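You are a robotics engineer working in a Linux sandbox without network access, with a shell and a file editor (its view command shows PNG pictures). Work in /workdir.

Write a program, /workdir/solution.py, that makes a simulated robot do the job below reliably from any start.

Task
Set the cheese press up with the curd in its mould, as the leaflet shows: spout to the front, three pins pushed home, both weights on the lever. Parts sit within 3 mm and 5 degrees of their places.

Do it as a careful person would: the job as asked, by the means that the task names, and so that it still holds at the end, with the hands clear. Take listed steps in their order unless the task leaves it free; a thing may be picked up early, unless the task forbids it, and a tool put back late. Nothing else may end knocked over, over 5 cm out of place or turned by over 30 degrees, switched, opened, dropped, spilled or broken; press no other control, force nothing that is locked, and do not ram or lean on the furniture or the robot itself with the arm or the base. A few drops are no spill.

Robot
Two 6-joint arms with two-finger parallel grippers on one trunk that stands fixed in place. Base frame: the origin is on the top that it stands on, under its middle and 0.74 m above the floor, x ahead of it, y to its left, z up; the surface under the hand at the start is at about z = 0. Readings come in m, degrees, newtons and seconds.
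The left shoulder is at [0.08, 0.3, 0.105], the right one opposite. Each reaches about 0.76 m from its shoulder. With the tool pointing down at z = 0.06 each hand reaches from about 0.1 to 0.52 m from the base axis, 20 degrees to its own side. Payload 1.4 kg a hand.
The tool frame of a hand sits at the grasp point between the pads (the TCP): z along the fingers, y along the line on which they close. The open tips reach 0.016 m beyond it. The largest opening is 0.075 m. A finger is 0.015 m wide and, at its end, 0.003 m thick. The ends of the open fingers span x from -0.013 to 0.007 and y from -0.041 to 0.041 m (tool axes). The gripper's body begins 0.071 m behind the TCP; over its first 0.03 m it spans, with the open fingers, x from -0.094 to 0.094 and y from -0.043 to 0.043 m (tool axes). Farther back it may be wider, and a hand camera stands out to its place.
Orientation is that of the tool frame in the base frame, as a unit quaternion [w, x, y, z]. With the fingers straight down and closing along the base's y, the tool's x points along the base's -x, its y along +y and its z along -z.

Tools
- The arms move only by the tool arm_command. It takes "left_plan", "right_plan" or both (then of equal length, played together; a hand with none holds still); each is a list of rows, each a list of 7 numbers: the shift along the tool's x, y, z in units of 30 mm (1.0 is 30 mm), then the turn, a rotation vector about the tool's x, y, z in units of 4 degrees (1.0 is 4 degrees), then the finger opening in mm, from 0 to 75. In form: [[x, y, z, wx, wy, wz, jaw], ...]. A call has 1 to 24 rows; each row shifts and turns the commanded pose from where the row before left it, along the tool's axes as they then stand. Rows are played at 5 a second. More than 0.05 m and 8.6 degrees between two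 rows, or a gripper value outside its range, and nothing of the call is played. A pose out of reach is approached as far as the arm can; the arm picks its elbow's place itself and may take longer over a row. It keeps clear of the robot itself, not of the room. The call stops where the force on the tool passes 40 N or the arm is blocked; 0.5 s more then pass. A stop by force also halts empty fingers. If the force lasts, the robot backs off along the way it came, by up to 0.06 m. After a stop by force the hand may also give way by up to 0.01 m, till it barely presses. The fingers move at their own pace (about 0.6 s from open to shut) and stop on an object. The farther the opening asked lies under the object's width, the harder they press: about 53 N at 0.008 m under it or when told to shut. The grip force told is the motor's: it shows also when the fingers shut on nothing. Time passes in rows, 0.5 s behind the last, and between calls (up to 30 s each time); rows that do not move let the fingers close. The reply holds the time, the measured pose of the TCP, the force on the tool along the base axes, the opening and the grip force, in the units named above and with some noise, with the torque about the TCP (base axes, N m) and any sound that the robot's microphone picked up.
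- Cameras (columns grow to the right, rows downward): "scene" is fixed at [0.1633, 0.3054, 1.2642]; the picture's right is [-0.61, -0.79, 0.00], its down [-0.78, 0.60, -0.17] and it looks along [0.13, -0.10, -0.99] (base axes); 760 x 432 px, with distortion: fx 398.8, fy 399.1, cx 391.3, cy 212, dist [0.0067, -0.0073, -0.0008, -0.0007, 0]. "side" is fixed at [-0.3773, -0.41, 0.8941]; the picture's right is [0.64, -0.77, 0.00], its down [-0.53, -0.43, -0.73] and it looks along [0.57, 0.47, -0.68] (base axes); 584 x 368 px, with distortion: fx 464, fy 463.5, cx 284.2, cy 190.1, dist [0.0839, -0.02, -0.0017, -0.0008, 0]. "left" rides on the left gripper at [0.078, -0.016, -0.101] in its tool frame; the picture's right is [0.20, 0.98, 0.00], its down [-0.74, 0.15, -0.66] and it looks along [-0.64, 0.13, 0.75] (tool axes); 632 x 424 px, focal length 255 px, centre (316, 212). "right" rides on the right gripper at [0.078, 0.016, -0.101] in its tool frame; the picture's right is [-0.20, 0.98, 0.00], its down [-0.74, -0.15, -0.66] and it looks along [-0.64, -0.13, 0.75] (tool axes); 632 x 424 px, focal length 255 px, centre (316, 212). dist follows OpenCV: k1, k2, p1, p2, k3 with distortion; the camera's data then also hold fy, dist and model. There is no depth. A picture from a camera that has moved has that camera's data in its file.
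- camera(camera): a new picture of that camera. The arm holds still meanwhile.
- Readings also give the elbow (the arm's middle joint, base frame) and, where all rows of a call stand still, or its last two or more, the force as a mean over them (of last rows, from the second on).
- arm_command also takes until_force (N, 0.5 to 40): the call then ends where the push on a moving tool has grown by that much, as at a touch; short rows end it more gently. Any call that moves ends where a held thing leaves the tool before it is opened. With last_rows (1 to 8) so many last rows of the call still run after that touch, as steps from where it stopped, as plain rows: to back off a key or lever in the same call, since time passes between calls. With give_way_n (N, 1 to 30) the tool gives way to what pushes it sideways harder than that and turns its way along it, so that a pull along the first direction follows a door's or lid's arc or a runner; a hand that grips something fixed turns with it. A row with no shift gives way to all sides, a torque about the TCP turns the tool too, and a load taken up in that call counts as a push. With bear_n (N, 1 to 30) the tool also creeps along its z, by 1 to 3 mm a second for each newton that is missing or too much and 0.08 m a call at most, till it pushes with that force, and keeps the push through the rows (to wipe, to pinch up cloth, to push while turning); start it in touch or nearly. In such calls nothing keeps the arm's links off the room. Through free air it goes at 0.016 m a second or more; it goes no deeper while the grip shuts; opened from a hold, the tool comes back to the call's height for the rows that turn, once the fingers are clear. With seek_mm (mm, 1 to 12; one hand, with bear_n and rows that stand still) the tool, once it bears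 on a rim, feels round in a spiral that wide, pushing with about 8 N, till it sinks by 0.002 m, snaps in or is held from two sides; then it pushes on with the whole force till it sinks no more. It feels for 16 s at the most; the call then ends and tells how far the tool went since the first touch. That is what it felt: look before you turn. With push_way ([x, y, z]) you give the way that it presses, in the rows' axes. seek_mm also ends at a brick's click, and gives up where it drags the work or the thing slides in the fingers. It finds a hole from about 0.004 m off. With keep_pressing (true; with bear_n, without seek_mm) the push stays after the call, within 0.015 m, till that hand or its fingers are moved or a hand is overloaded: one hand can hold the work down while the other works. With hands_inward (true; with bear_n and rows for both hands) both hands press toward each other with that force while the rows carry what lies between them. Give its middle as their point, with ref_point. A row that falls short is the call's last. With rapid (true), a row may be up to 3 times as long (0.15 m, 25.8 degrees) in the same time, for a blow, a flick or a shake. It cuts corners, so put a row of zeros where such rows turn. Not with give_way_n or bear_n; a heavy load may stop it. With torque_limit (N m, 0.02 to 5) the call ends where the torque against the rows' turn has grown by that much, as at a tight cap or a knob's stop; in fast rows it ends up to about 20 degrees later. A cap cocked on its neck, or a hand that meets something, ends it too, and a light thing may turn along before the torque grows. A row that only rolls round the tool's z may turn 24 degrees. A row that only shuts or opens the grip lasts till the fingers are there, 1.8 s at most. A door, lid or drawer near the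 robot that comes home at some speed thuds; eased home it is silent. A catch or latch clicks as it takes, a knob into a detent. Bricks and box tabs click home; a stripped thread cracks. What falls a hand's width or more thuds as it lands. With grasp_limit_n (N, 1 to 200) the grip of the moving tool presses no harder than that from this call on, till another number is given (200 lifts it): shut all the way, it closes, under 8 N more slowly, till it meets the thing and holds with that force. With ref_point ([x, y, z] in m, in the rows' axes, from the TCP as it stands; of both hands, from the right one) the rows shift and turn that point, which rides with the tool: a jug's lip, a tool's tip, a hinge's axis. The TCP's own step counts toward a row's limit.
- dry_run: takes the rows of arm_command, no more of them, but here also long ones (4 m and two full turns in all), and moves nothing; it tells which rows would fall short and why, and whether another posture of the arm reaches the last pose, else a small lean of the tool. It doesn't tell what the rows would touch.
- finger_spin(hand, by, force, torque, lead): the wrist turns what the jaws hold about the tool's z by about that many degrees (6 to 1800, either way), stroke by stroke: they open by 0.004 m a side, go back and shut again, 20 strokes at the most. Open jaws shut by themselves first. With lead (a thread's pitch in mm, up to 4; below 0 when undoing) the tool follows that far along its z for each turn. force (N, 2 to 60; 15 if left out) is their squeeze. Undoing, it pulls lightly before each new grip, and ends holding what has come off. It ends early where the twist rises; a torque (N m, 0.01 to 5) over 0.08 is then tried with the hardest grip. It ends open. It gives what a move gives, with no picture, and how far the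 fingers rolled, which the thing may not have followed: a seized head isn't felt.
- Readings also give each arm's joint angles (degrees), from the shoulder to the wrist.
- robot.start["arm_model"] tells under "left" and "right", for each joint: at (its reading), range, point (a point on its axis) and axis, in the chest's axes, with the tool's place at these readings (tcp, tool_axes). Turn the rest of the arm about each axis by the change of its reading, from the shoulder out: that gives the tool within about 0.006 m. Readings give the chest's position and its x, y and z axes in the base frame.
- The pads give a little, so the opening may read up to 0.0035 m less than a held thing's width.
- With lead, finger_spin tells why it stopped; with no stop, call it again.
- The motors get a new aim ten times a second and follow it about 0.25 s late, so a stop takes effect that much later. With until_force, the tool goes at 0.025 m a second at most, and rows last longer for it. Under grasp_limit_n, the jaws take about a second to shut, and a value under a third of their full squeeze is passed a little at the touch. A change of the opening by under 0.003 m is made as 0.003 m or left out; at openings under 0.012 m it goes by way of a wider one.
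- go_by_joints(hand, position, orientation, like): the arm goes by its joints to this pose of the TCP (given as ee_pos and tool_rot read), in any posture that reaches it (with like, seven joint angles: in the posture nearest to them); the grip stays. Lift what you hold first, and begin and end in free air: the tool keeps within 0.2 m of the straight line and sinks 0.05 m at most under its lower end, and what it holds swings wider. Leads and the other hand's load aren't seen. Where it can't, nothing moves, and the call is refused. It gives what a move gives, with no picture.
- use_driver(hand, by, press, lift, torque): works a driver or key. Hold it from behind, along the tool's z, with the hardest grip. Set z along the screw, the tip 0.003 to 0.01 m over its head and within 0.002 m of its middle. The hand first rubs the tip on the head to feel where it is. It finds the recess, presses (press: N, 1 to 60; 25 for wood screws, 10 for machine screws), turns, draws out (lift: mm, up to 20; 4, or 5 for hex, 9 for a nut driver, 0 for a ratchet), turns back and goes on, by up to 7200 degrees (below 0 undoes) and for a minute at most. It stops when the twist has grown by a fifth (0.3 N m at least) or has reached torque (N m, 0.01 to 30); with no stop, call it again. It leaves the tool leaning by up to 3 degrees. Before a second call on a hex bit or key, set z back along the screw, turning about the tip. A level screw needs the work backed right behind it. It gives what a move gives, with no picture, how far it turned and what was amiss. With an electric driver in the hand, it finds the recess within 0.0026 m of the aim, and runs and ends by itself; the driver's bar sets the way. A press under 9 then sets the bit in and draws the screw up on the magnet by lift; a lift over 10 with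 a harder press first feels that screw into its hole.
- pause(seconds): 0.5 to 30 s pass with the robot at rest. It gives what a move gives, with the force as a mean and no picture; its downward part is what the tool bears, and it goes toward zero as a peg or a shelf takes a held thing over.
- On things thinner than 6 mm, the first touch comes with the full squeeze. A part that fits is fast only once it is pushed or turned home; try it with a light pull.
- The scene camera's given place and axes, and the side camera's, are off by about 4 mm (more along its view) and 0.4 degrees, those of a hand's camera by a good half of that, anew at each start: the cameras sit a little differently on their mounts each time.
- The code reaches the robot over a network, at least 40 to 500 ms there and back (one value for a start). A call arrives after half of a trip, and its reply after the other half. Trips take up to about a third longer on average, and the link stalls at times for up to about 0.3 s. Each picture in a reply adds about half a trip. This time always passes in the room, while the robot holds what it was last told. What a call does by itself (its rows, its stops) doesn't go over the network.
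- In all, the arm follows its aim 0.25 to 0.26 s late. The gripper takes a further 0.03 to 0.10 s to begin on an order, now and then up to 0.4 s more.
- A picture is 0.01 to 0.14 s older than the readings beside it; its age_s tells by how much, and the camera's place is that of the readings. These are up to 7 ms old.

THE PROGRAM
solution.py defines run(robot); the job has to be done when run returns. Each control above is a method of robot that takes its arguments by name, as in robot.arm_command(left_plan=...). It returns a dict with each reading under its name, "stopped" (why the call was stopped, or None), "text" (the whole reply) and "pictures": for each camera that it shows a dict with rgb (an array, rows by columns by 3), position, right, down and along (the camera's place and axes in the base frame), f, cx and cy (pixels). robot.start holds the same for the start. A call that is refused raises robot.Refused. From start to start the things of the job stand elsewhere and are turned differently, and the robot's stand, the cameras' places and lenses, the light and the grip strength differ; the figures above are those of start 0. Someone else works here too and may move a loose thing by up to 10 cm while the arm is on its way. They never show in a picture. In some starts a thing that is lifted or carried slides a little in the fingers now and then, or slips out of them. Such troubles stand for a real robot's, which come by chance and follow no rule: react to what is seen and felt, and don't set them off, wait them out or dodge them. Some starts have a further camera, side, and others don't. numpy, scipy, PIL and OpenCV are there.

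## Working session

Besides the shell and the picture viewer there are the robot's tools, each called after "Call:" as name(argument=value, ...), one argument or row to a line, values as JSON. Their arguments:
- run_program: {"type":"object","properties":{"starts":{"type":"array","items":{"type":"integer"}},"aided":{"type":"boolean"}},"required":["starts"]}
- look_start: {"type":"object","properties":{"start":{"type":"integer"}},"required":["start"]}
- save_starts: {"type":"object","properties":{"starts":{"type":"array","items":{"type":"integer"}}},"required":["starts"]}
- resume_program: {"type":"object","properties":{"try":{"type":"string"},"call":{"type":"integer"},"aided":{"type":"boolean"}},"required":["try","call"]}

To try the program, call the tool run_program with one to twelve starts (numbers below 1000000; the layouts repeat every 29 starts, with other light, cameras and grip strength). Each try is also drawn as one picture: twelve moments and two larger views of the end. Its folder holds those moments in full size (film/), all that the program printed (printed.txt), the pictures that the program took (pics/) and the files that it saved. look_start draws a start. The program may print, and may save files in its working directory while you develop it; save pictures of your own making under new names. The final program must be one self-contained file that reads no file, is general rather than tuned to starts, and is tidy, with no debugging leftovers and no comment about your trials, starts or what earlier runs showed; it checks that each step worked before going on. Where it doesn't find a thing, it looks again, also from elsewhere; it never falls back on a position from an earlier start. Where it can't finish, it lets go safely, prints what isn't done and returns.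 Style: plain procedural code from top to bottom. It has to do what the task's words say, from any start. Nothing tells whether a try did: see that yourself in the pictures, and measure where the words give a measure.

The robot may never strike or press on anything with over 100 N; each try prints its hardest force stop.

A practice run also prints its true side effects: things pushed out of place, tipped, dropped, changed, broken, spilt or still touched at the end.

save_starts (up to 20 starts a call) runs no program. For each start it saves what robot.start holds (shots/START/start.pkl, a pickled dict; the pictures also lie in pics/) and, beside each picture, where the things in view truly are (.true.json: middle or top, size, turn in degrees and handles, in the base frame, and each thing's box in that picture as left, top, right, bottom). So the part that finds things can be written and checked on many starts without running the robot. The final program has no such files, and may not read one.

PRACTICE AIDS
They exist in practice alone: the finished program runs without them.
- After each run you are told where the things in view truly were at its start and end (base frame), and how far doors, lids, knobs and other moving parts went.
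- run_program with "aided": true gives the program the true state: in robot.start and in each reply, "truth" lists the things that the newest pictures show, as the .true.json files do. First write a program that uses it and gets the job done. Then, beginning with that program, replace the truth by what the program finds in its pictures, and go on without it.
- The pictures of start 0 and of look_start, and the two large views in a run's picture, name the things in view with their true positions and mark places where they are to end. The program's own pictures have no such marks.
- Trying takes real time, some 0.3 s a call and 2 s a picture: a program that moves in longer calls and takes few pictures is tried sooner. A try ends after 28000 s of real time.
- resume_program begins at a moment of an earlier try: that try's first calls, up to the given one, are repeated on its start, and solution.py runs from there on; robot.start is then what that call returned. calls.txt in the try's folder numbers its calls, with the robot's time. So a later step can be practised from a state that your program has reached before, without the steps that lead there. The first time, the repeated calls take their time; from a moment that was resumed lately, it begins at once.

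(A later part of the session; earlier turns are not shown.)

View /workdir/v/a.png

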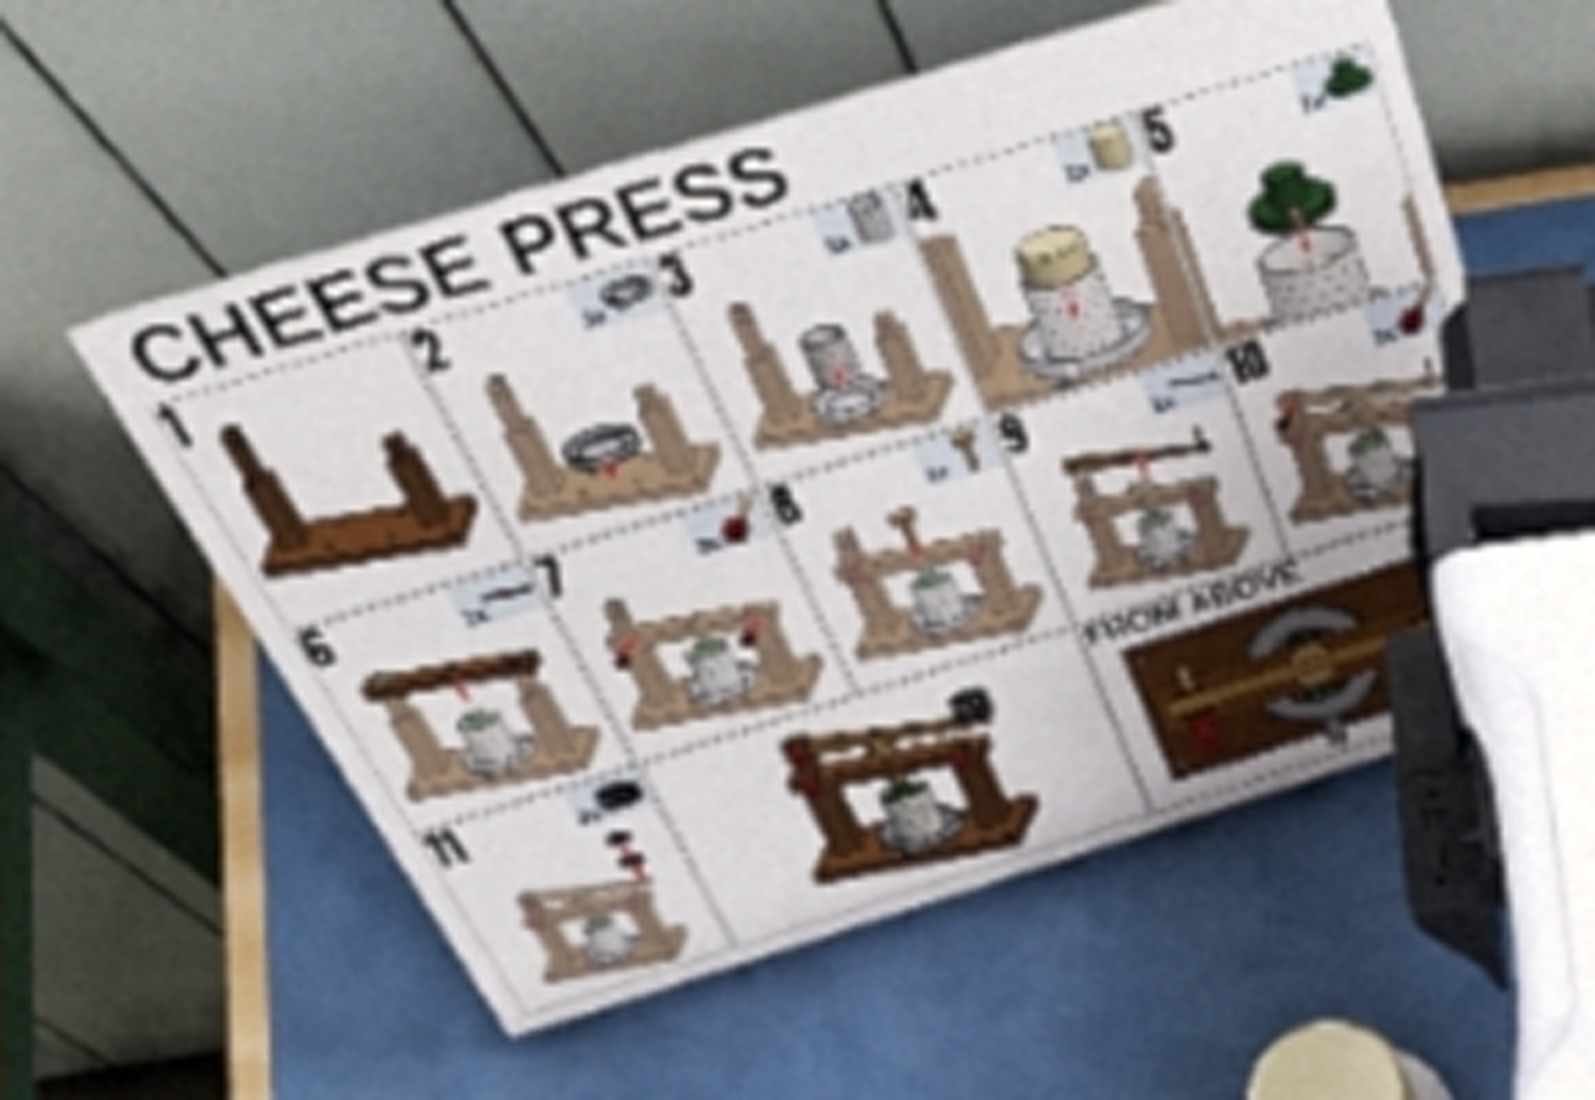

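Call:
look_start(
  start=2,
)

```text
time: 0.0
left_ee_pos: [0.3991, 0.2979, 0.1203]
left_tool_rot: [0.003, -0.001, 1.0, -0.001]
left_contact_force: [0.0, 0.4, 0.8]
left_ft_torque: [-0.01, -0.01, -0.02]
left_finger_gap: 0.0749
left_finger_force: 0.1
left_joint angles: [0.3, 24.6, 0.0, 75.6, 79.5, 89.9, 0.3]
left_elbow: [0.1901, 0.2989, 0.3451]
right_ee_pos: [0.1593, -0.5386, 0.1312]
right_tool_rot: [0.001, 0.001, 1.0, -0.002]
right_contact_force: [0.3, -0.3, 0.0]
right_ft_torque: [-0.02, -0.01, -0.01]
right_finger_gap: 0.0749
right_finger_force: 0.1
right_joint angles: [-59.0, 1.2, 0.0, 102.0, 76.6, 90.0, -58.9]
right_elbow: [0.0732, -0.3222, 0.3691]
chest position: [-0.0, 0.0001, 0.105]
chest axes: [[1.0, 0.0, 0.0], [0.0, 1.0, 0.0], [0.0, 0.0, 1.0]]
pictures: runs/003_start2/pics/000_scene.png, runs/003_start2/pics/000_right.png, runs/003_start2/pics/000_left.png, runs/003_start2/pics/000_side.png
```

View /workdir/runs/003_start2/pics/000_scene.png

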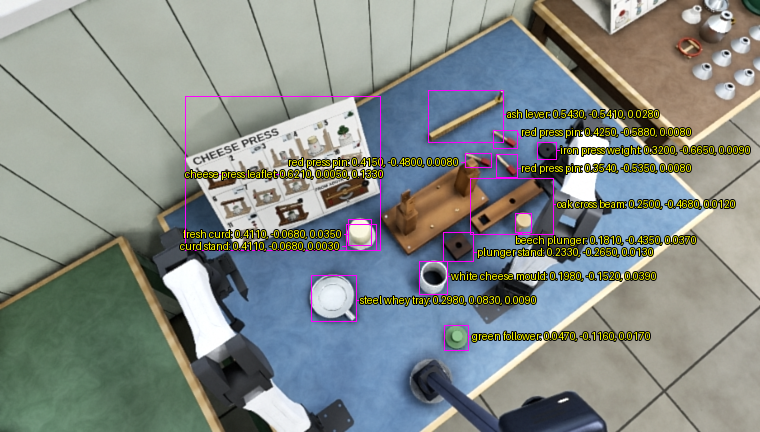

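```bash
cd /workdir; ls -R runs; python3 - <<'E'
import pickle,numpy as np
s=pickle.load(open('shots/2/start.pkl','rb'))
print(s['arm_model'])
E
```

```text
runs:
003_start2

runs/003_start2:
pics

runs/003_start2/pics:
000_left.json
000_left.png
000_right.json
000_right.png
000_scene.json
000_scene.png
000_side.json
000_side.png
{'left': {'at': [0.27, 24.61, 0.0, 75.57, 79.54, 89.87, 0.34], 'range': [[-148.0, 173.0], [-88.0, 118.0], [0.0, 0.0], [2.0, 175.0], [-88.0, 88.0], [2.0, 178.0], [-118.0, 118.0]], 'point': [[0.06, 0.3, -0.0409], [0.08, 0.2999, 0.0], [0.08, 0.2999, 0.0], [0.1899, 0.2994, 0.2401], [0.4417, 0.2982, 0.2558], [0.4815, 0.298, 0.182], [0.4422, 0.2981, 0.1465]], 'axis': [[0.0, 0.0, -1.0], [0.0047, 1.0, 0.0], [0.0, 0.0, 0.0], [0.0047, 1.0, 0.0], [0.0047, 1.0, 0.0], [1.0, -0.0047, 0.005], [-0.005, 0.0022, 1.0]], 'slides': [False, False, False, False, False, False, False], 'tcp': [0.3989, 0.2978, 0.0153], 'tool_axes': [[-1.0, -0.0013, -0.005], [-0.0013, 1.0, -0.0022], [0.005, -0.0022, -1.0]]}, 'right': {'at': [-58.97, 1.17, 0.0, 102.03, 76.63, 90.03, -58.88], 'range': [[-148.0, 173.0], [-88.0, 118.0], [0.0, 0.0], [2.0, 175.0], [-88.0, 88.0], [2.0, 178.0], [-118.0, 118.0]], 'point': [[0.06, -0.3, -0.0409], [0.0703, -0.3171, 0.0], [0.0703, -0.3171, 0.0], [0.0731, -0.3218, 0.264], [0.2031, -0.5379, 0.2665], [0.2236, -0.5719, 0.1926], [0.2033, -0.5382, 0.1572]], 'axis': [[0.0, 0.0, 1.0], [0.8569, 0.5155, 0.0], [0.0, 0.0, 0.0], [0.8569, 0.5155, 0.0], [0.8569, 0.5155, 0.0], [-0.5155, 0.8569, -0.0029], [0.0011, -0.0027, -1.0]], 'slides': [False, False, False, False, False, False, False], 'tcp': [0.1594, -0.5385, 0.0261], 'tool_axes': [[-1.0, 0.0015, -0.0011], [0.0015, 1.0, -0.0027], [0.0011, -0.0027, -1.0]]}}
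```

```bash
cd /workdir; cat > kin.py <<'E'
import numpy as np, pickle
from scipy.spatial.transform import Rotation as Rot
def rv(v): return Rot.from_rotvec(v).as_matrix()
def q2R(q): return Rot.from_quat([q[1],q[2],q[3],q[0]]).as_matrix()
def R2q(R):
    q=Rot.from_matrix(R).as_quat(); return [float(q[3]),float(q[0]),float(q[1]),float(q[2])]
def logR(R): return Rot.from_matrix(R).as_rotvec()
DOWN=np.diag([-1.,1,-1])
def Rz(a): return rv([0,0,np.radians(a)])
def Ry(a): return rv([0,np.radians(a),0])
def Rx(a): return rv([np.radians(a),0,0])
J=[0,1,3,4,5,6]
class Arm:
    def __init__(s,start,hand):
        m=start['arm_model'][hand]
        s.at=np.radians(np.array(m['at'])[J]); s.rng=np.radians(np.array(m['range'])[J])
        c=np.array([0,0,0.105])
        s.pt=np.array(m['point'])[J]+c; s.ax=np.array(m['axis'])[J]; s.ax/=np.linalg.norm(s.ax,axis=1)[:,None]
        s.p=np.array(m['tcp'])+c; U,_,V=np.linalg.svd(np.array(m['tool_axes']).T); s.R=U@V
    def fk(s,q):
        R=np.eye(3); t=np.zeros(3); P=[];A=[]
        for i in range(6):
            p=R@s.pt[i]+t; a=R@s.ax[i]; P.append(p);A.append(a)
            Q=rv(a*(q[i]-s.at[i])); R=Q@R; t=Q@(t-p)+p
        return R@s.p+t,R@s.R,np.array(P),np.array(A)
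    def ik(s,p,R,q=None,n=60):
        q=s.at.copy() if q is None else q.copy()
        for it in range(n):
            pp,RR,P,A=s.fk(q); e=np.r_[p-pp,0.2*logR(R@RR.T)]
            if np.linalg.norm(e)<1e-5: break
            Jm=np.vstack([np.cross(A,pp-P).T,0.2*A.T])
            d=np.linalg.solve(Jm.T@Jm+1e-4*np.eye(6),Jm.T@e); d*=min(1,0.4/np.abs(d).max())
            q=np.clip(q+d,s.rng[:,0],s.rng[:,1])
        return q,np.linalg.norm(e)
E
cat > e1.py <<'E'
def run(robot):
    import time
    st=robot.start
    print(dir(robot))
    cmd={h:[np.array(st[h+'_ee_pos']),q2R(st[h+'_tool_rot'])] for h in('left','right')}
    log=[]
    def move(h,p,R,jaw=75,step=0.03):
        p0,R0=cmd[h]; p=np.array(p,float); w=logR(R@R0.T)
        n=int(max(1,np.ceil(np.linalg.norm(p-p0)/step),np.ceil(np.degrees(np.linalg.norm(w))/7)))
        rows=[];pp,RR=p0,R0
        for i in range(1,n+1):
            pn=p0+(p-p0)*i/n; Rn=rv(w*i/n)@R0
            rows.append(list(RR.T@(pn-pp)/0.03)+list(np.degrees(logR(RR.T@Rn))/4)+[jaw]); pp,RR=pn,Rn
        for i in range(0,n,24):
            r=robot.arm_command(**{h+'_plan':[[float(x) for x in q] for q in rows[i:i+24]]})
        cmd[h]=[p,R]
        print(h,'t',r['time'],'cmd',p,'err',np.round((np.array(r[h+'_ee_pos'])-p)*1000,1),np.round(np.degrees(logR(q2R(r[h+'_tool_rot'])@R.T)),1),r[h+'_joint angles'],r[h+'_contact_force'],r['stopped'],list(r['pictures']))
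        return r
    def pic(c):
        r=robot.camera(camera=c); log.append(r); return r
    r=move('left',[0.36,0.36,0.24],Ry(-30)@DOWN); print(r['text'])
    r=pic('left'); print(r['text']); pic('scene')
    for y in (0.56,0.44,0.32):
        move('left',[0.46,y,0.20],Ry(-25)@DOWN); pic('left')
    print(robot.dry_run(left_plan=[[0,0,0,0,0,0,75]])['text'])
    print(robot.dry_run(left_plan=[[0,0,-10,0,0,0,75]])['text'])
    move('left',[0.36,0.32,0.30],Ry(-35)@DOWN)
    move('left',[0.33,0.135,0.30],Rz(-25)@Ry(-30)@DOWN); pic('left')
    move('left',[0.25,0.135,0.22],Rz(-30)@Ry(-15)@DOWN); pic('left')
    move('left',[0.25,0.135,0.16],Rz(0)@Ry(-5)@DOWN); pic('left')
    move('left',[0.27,0.20,0.16],Rz(0)@Ry(-20)@DOWN); pic('left')
    move('left',[0.27,0.06,0.16],Rz(0)@Ry(-20)@DOWN); pic('left')
    move('left',[0.25,0.33,0.16],Rz(0)@Ry(0)@DOWN); pic('left')
    move('left',[0.30,0.5,0.10],Rz(30)@Ry(0)@DOWN); pic('left')
    move('right',[0.36,-0.14,0.08],Rz(0)@DOWN); pic('right')
    move('right',[0.28,-0.1,0.12],Rz(30)@DOWN); pic('right')
    move('right',[0.48,-0.2,0.10],Rz(15)@Ry(-15)@DOWN); pic('right')
    pic('scene'); pic('side')
    pickle.dump([{k:v for k,v in r.items()} for r in log],open('log.pkl','wb'))
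E
cat kin.py e1.py > solution.py
```

```text
(no output)
```

Call:
run_program(
  starts=[0],
  aided=true,
)

```text
start 0: the program ran to its end; ended at 31 s after 34 calls; force stops 0; side effects: none; picture: runs/004_start0/film.png
truly, at the start (base frame, m): steel whey tray middle [0.297, 0.536, 0.009], turned -91.0 degrees; white cheese mould middle [0.248, 0.358, 0.039], turned -102.0 degrees; fresh curd middle [0.37, 0.363, 0.035], turned 172.0 degrees; green follower middle [0.092, 0.008, 0.017], turned 178.0 degrees; oak cross beam middle [0.26, -0.101, 0.012], turned -89.0 degrees; red press pin middle [0.363, -0.074, 0.008], turned -97.0 degrees; red press pin middle [0.395, -0.142, 0.008], turned -93.0 degrees; red press pin middle [0.391, -0.188, 0.008], turned -93.0 degrees; beech plunger middle [0.547, 0.068, 0.037], turned 166.0 degrees; ash lever middle [0.534, -0.211, 0.028], turned -59.0 degrees; iron press weight middle [0.173, -0.23, 0.009], turned -59.0 degrees; iron press weight middle [0.345, -0.253, 0.009], turned 172.0 degrees; curd stand middle [0.384, 0.343, 0.003], turned -99.0 degrees; plunger stand middle [0.233, 0.135, 0.013], turned -90.0 degrees; cheese press leaflet middle [0.629, 0.438, 0.133], turned -97.0 degrees
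truly, at the end (base frame, m): steel whey tray middle [0.297, 0.536, 0.009], turned -91.0 degrees; white cheese mould middle [0.248, 0.358, 0.039], turned -102.0 degrees; fresh curd middle [0.37, 0.363, 0.035], turned 172.0 degrees; green follower middle [0.092, 0.008, 0.017], turned 178.0 degrees; oak cross beam middle [0.26, -0.101, 0.012], turned -89.0 degrees; red press pin middle [0.363, -0.074, 0.008], turned -97.0 degrees; red press pin middle [0.395, -0.142, 0.008], turned -93.0 degrees; red press pin middle [0.391, -0.188, 0.008], turned -93.0 degrees; beech plunger middle [0.547, 0.068, 0.037], turned 166.0 degrees; ash lever middle [0.534, -0.211, 0.028], turned -59.0 degrees; iron press weight middle [0.173, -0.23, 0.009], turned -59.0 degrees; iron press weight middle [0.345, -0.253, 0.009], turned 172.0 degrees; curd stand middle [0.384, 0.343, 0.003], turned -99.0 degrees; cheese press leaflet middle [0.629, 0.438, 0.133], turned -97.0 degrees; plunger stand middle [0.233, 0.135, 0.013], turned -90.0 degrees
1]
right_finger_gap: 0.0749
right_finger_force: 0.1
right_joint angles: [0.2, 24.9, 0.0, 72.8, 82.4, 89.9, 0.4]
right_elbow: [0.191, -0.2988, 0.3439]
left joints allow a turn about the tool's z of: [110.0, -140.0]
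chest position: [-0.0, 0.0, 0.1049]
chest axes: [[1.0, 0.0, 0.0], [0.0, 1.0, 0.0], [0.0, 0.0, 1.0]]
taken
left t 4.4 cmd [0.46 0.56 0.2 ] err [ -8.3 -14.8   1.5] [ 0.4 -0.8  0.3] [-34.2, 41.2, 0.0, 30.1, 86.8, 76.2, -31.3] [-1.3, -1.2, -2.4] None []
left t 6.2 cmd [0.46 0.44 0.2 ] err [ -6.8 -14.8   2.7] [ 0.  -0.5  0. ] [-19.1, 21.2, 0.0, 62.2, 72.4, 81.9, -17.4] [3.7, 1.5, 2.0] None []
left t 7.9 cmd [0.46 0.32 0.2 ] err [ -7.4 -15.    0. ] [ 0.1 -0.4 -0.1] [-0.8, 15.1, 0.0, 71.1, 68.3, 89.7, -0.7] [2.2, 0.3, 0.5] None []
every row is in reach
left hand would fall short: row 1 (row 1: joint 4 at its end (1 is at the shoulder); short by 0.217 m and 0.0 degrees; no clear posture reaches the last pose from here)
left t 10.1 cmd [0.36 0.32 0.3 ] err [ -7.  -14.    0.5] [ 0.  -0.7  0.3] [-1.3, -6.7, 0.0, 72.8, 78.2, 89.5, -0.9] [-0.4, -0.2, -0.2] None []
left t 12.2 cmd [0.33  0.135 0.3  ] err [ -9.8 -13.9  -0.1] [-0.2 -0.6 -0.1] [36.2, 3.8, 0.0, 60.4, 85.6, 95.7, 9.5] [-1.1, 1.3, -1.4] None []
left t 13.8 cmd [0.25  0.135 0.22 ] err [ -6.3 -14.2   0. ] [ 0.2 -0.8  0.1] [44.8, -3.8, 0.0, 85.4, 83.5, 94.5, 14.3] [0.8, 0.2, 0.6] None []
left t 15.8 cmd [0.25  0.135 0.16 ] err [ -6.2 -14.5   0.1] [ 0.1 -0.8 -0.2] [40.6, 0.3, 0.0, 95.5, 79.7, 93.9, 40.3] [0.3, 0.4, 0.5] None []
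left t 17.2 cmd [0.27 0.2  0.16] err [ -5.9 -14.9   0.5] [ 0.1 -0.4  0.4] [31.5, -15.6, 0.0, 109.6, 68.5, 100.7, 30.2] [2.1, -0.6, 1.5] None []
left t 19.1 cmd [0.27 0.06 0.16] err [ -8.3 -14.7  -0.5] [ 0.  -0.6  0. ] [54.1, 6.3, 0.0, 89.4, 71.9, 106.5, 52.3] [-0.4, 1.1, -1.9] None []
left t 22.0 cmd [0.25 0.33 0.16] err [ -7.7 -14.5  -0.3] [ 0.1 -0.8  0.3] [-3.9, -10.1, 0.0, 105.8, 83.5, 90.1, -3.7] [-1.0, -0.6, -2.1] None []
left t 24.3 cmd [0.3 0.5 0.1] err [ -6.7 -15.4   0.2] [ 0.2 -0.3 -0.1] [-37.3, 14.9, 0.0, 93.2, 71.5, 90.0, -7.4] [-3.1, -1.6, -0.9] None []
right t 26.4 cmd [ 0.36 -0.14  0.08] err [ 0.3 -0.4 -0.3] [0.3 0.1 0. ] [24.8, 24.2, 0.0, 85.4, 70.3, 89.7, 24.8] [-0.4, -0.5, 1.1] None []
right t 28.2 cmd [ 0.28 -0.1   0.12] err [-0.1 -0.4 -1.9] [0.2 0.1 0. ] [40.6, 14.9, 0.0, 89.3, 75.8, 89.8, 10.6] [0.7, 1.4, 0.7] None []
right t 30.7 cmd [ 0.48 -0.2   0.1 ] err [-0.2  0.6 -0.1] [-0.2  0.1 -0.2] [13.6, 32.3, 0.0, 68.1, 64.8, 89.9, -1.3] [-3.6, -0.6, -1.4] None []
```

```bash
cd /workdir; ls runs/004_start0 runs/004_start0/pics | head -80; head -c 3500 runs/004_start0/printed.txt; cat runs/004_start0/calls.txt | head -10
```

```text
runs/004_start0:
calls.txt
film
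film.png
log.pkl
pics
printed.txt
solution.py

runs/004_start0/pics:
000_left.json
000_left.png
000_right.json
000_right.png
000_scene.json
000_scene.png
000_side.json
000_side.png
002_left.json
002_left.png
003_scene.json
003_scene.png
005_left.json
005_left.png
007_left.json
007_left.png
010_left.json
010_left.png
015_left.json
015_left.png
018_left.json
018_left.png
020_left.json
020_left.png
022_left.json
022_left.png
025_left.json
025_left.png
027_left.json
027_left.png
030_left.json
030_left.png
032_right.json
032_right.png
034_right.json
034_right.png
037_right.json
037_right.png
038_scene.json
038_scene.png
039_side.json
039_side.png
['Refused', '__class__', '__delattr__', '__dict__', '__dir__', '__doc__', '__eq__', '__firstlineno__', '__format__', '__ge__', '__getattr__', '__getattribute__', '__getstate__', '__gt__', '__hash__', '__init__', '__init_subclass__', '__le__', '__lt__', '__module__', '__ne__', '__new__', '__reduce__', '__reduce_ex__', '__repr__', '__setattr__', '__sizeof__', '__static_attributes__', '__str__', '__subclasshook__', '__weakref__', '_answer', '_n', 'start']
left t 1.6 cmd [0.36 0.36 0.24] err [1.2 0.4 0.1] [0.1 0.3 0.4] [-13.0, -4.9, 0.0, 84.5, 71.2, 83.9, -11.1] [1.3, 0.8, 0.3] None []
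time: 1.6
left_ee_pos: [0.3612, 0.3604, 0.2401]
left_tool_rot: [0.256, -0.003, 0.967, 0.002]
left_contact_force: [1.3, 0.8, 0.3]
left_ft_torque: [0.03, 0.01, 0.03]
left_finger_gap: 0.0749
left_finger_force: 0.1
left_joint angles: [-13.0, -4.9, 0.0, 84.5, 71.2, 83.9, -11.1]
left_elbow: [0.058, 0.2989, 0.3679]
right_ee_pos: [0.3979, -0.2979, 0.1308]
right_tool_rot: [-0.001, 0.002, 1.0, 0.001]
right_contact_force: [-0.1, 1.1, -0.4]
right_ft_torque: [-0.02, -0.02, -0.01]
right_finger_gap: 0.0749
right_finger_force: 0.1
right_joint angles: [0.2, 24.9, 0.0, 72.8, 82.4, 89.9, 0.4]
right_elbow: [0.191, -0.2988, 0.3439]
left joints allow a turn about the tool's z of: [110.0, -140.0]
chest position: [-0.0, 0.0, 0.1049]
chest axes: [[1.0, 0.0, 0.0], [0.0, 1.0, 0.0], [0.0, 0.0, 1.0]]
taken
left t 4.4 cmd [0.46 0.56 0.2 ] err [ -8.3 -14.8   1.5] [ 0.4 -0.8  0.3] [-34.2, 41.2, 0.0, 30.1, 86.8, 76.2, -31.3] [-1.3, -1.2, -2.4] None []
left t 6.2 cmd [0.46 0.44 0.2 ] err [ -6.8 -14.8   2.7] [ 0.  -0.5  0. ] [-19.1, 21.2, 0.0, 62.2, 72.4, 81.9, -17.4] [3.7, 1.5, 2.0] None []
left t 7.9 cmd [0.46 0.32 0.2 ] err [ -7.4 -15.    0. ] [ 0.1 -0.4 -0.1] [-0.8, 15.1, 0.0, 71.1, 68.3, 89.7, -0.7] [2.2, 0.3, 0.5] None []
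every row is in reach
left hand would fall short: row 1 (row 1: joint 4 at its end (1 is at the shoulder); short by 0.217 m and 0.0 degrees; no clear posture reaches the last pose from here)
left t 10.1 cmd [0.36 0.32 0.3 ] err [ -7.  -14.    0.5] [ 0.  -0.7  0.3] [-1.3, -6.7, 0.0, 72.8, 78.2, 89.5, -0.9] [-0.4, -0.2, -0.2] None []
left t 12.2 cmd [0.33  0.135 0.3  ] err [ -9.8 -13.9  -0.1] [-0.2 -0.6 -0.1] [36.2, 3.8, 0.0, 60.4, 85.6, 95.7, 9.5] [-1.1, 1.3, -1.4] None []
left t 13.8 cmd [0.25  0.135 0.22 ] err [ -6.3 -14.2   0. ] [ 0.2 -0.8  0.1] [44.8, -3.8, 0.0, 85.4, 83.5, 94.5, 14.3] [0.8, 0.2, 0.6] None []
left t 15.8 cmd [0.25  0.135 0.16 ] err [ -6.2 -14.5   0.1] [ 0.1 -0.8 -0.2] [40.6, 0.3, 0.0, 95.5, 79.7, 93.9, 40.3] [0.3, 0.4, 0.5] None []
left t 17.2 cmd [0.27 0.2  0.16] err [ -5.9 -14.9   0.5] [ 0.1 -0.4  0.4] [31.5, -15.6, 0.0, 109.6, 68.5, 100.7, 30.2] [2.1, -0.6, 1.5] None []
left t 19.1 cmd [0.27 0.06 0.16] err [ -8.3 -14.7  -0.5] [ 0.  -0.6  0. ] [54.1, 6.3, 0.0, 89.4, 71.9, 106.5, 52.3] [-0.4, 1.1, -1.9] None []
left t 22.0 cmd [0.25 0.33 0.16] err [ -7.7 -14.5  -0.3] [ 0.1 -0.8  0.3] [-3.9, -10.1, 0.0, 105.8, 83.5, 90.1, -3.7] [-1.0, -0.6, -2.1] None []
left t 24.3 cmd [0.3 0.5 0.1] err [ -6.7 -15.4   0.2] [ 0.2 -0.3 -0.1] [-37.3, 14.9, 0.0, 93.2, 71.5, 90.0, -7.4] [-3.1, -1.6, -0.9] None []
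right t 26.4 cmd [ 0.36 -0.14  0.08] err [ 0.3 -0.4 -0.3] [0.3 0.1 0. ] [24.8, 24.2, 0.0, 85.4, 70.3, 89.7, 24.8] [-0.4, -0.5, 1.1] None []
right t 28.2 cmd [ 0.28 -0.1   0.12] err [-0.1 -0.4 -1.9] [0.2 0.1 0. ] [40.6, 14.9, 0.0, 89.3, 75.8, 89.8, 10.6] [0.7, 1.4, 0.7] None []
right t 30.7 cmd [ 0.48 -0.2   0.1 ] err [-0.2  0.6 -0.1] [-0.2  0.1 -0.2] [13.6, 32.31 1.6 s arm_command
2 1.8 s camera
3 2.0 s camera
4 4.4 s arm_command
5 4.5 s camera
6 6.2 s arm_command
7 6.4 s camera
8 7.9 s arm_command
9 8.1 s camera
10 8.3 s dry_run
```

View /workdir/runs/004_start0/film.png

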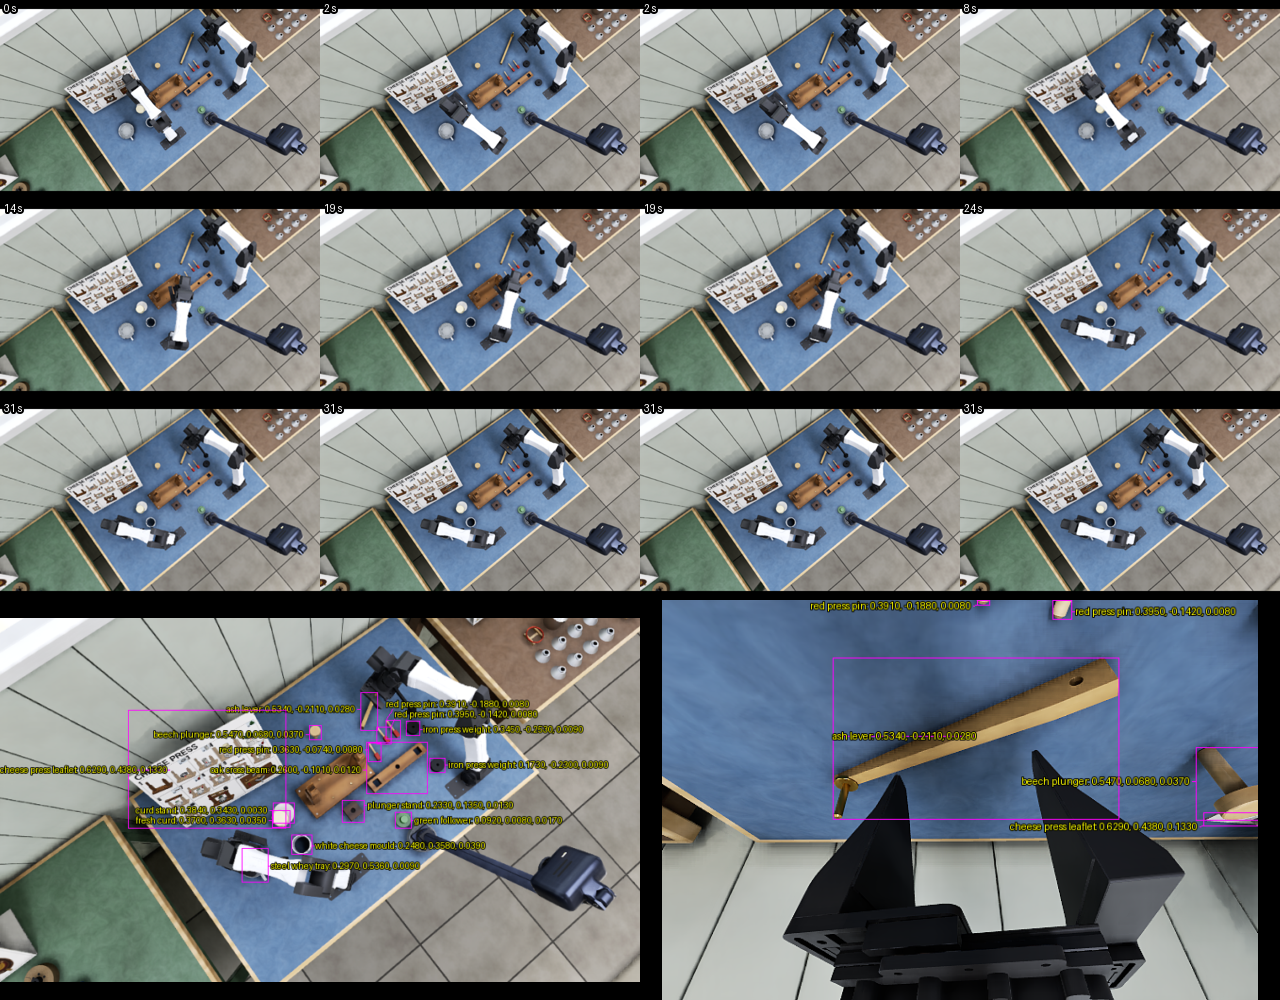

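```bash
cd /workdir; cat > mont.py <<'E'
import sys,cv2,numpy as np
out=sys.argv[1]; cols=int(sys.argv[2]); s=float(sys.argv[3])
ims=[]
for p in sys.argv[4:]:
    im=cv2.imread(p)
    if 'left' in p or 'right' in p: im=im[::-1,::-1].copy()
    im=cv2.resize(im,(int(632*s),int(424*s)),interpolation=cv2.INTER_CUBIC if s>1 else cv2.INTER_AREA)
    cv2.putText(im,p.split('/')[-1][:-4],(5,20),0,0.6,(0,255,255),2); ims.append(im)
while len(ims)%cols: ims.append(np.zeros_like(ims[0]))
cv2.imwrite(out,np.vstack([np.hstack(ims[i:i+cols]) for i in range(0,len(ims),cols)]))
E
P=runs/004_start0/pics; python3 mont.py v/a.png 2 1.5 $P/002_left.png $P/005_left.png $P/007_left.png $P/010_left.png;  python3 mont.py v/b.png 2 1.5 $P/015_left.png $P/018_left.png $P/020_left.png $P/022_left.png $P/025_left.png $P/027_left.png; python3 mont.py v/c.png 2 1.5 $P/030_left.png $P/032_right.png $P/034_right.png $P/037_right.png
```

```text
(no output)
```

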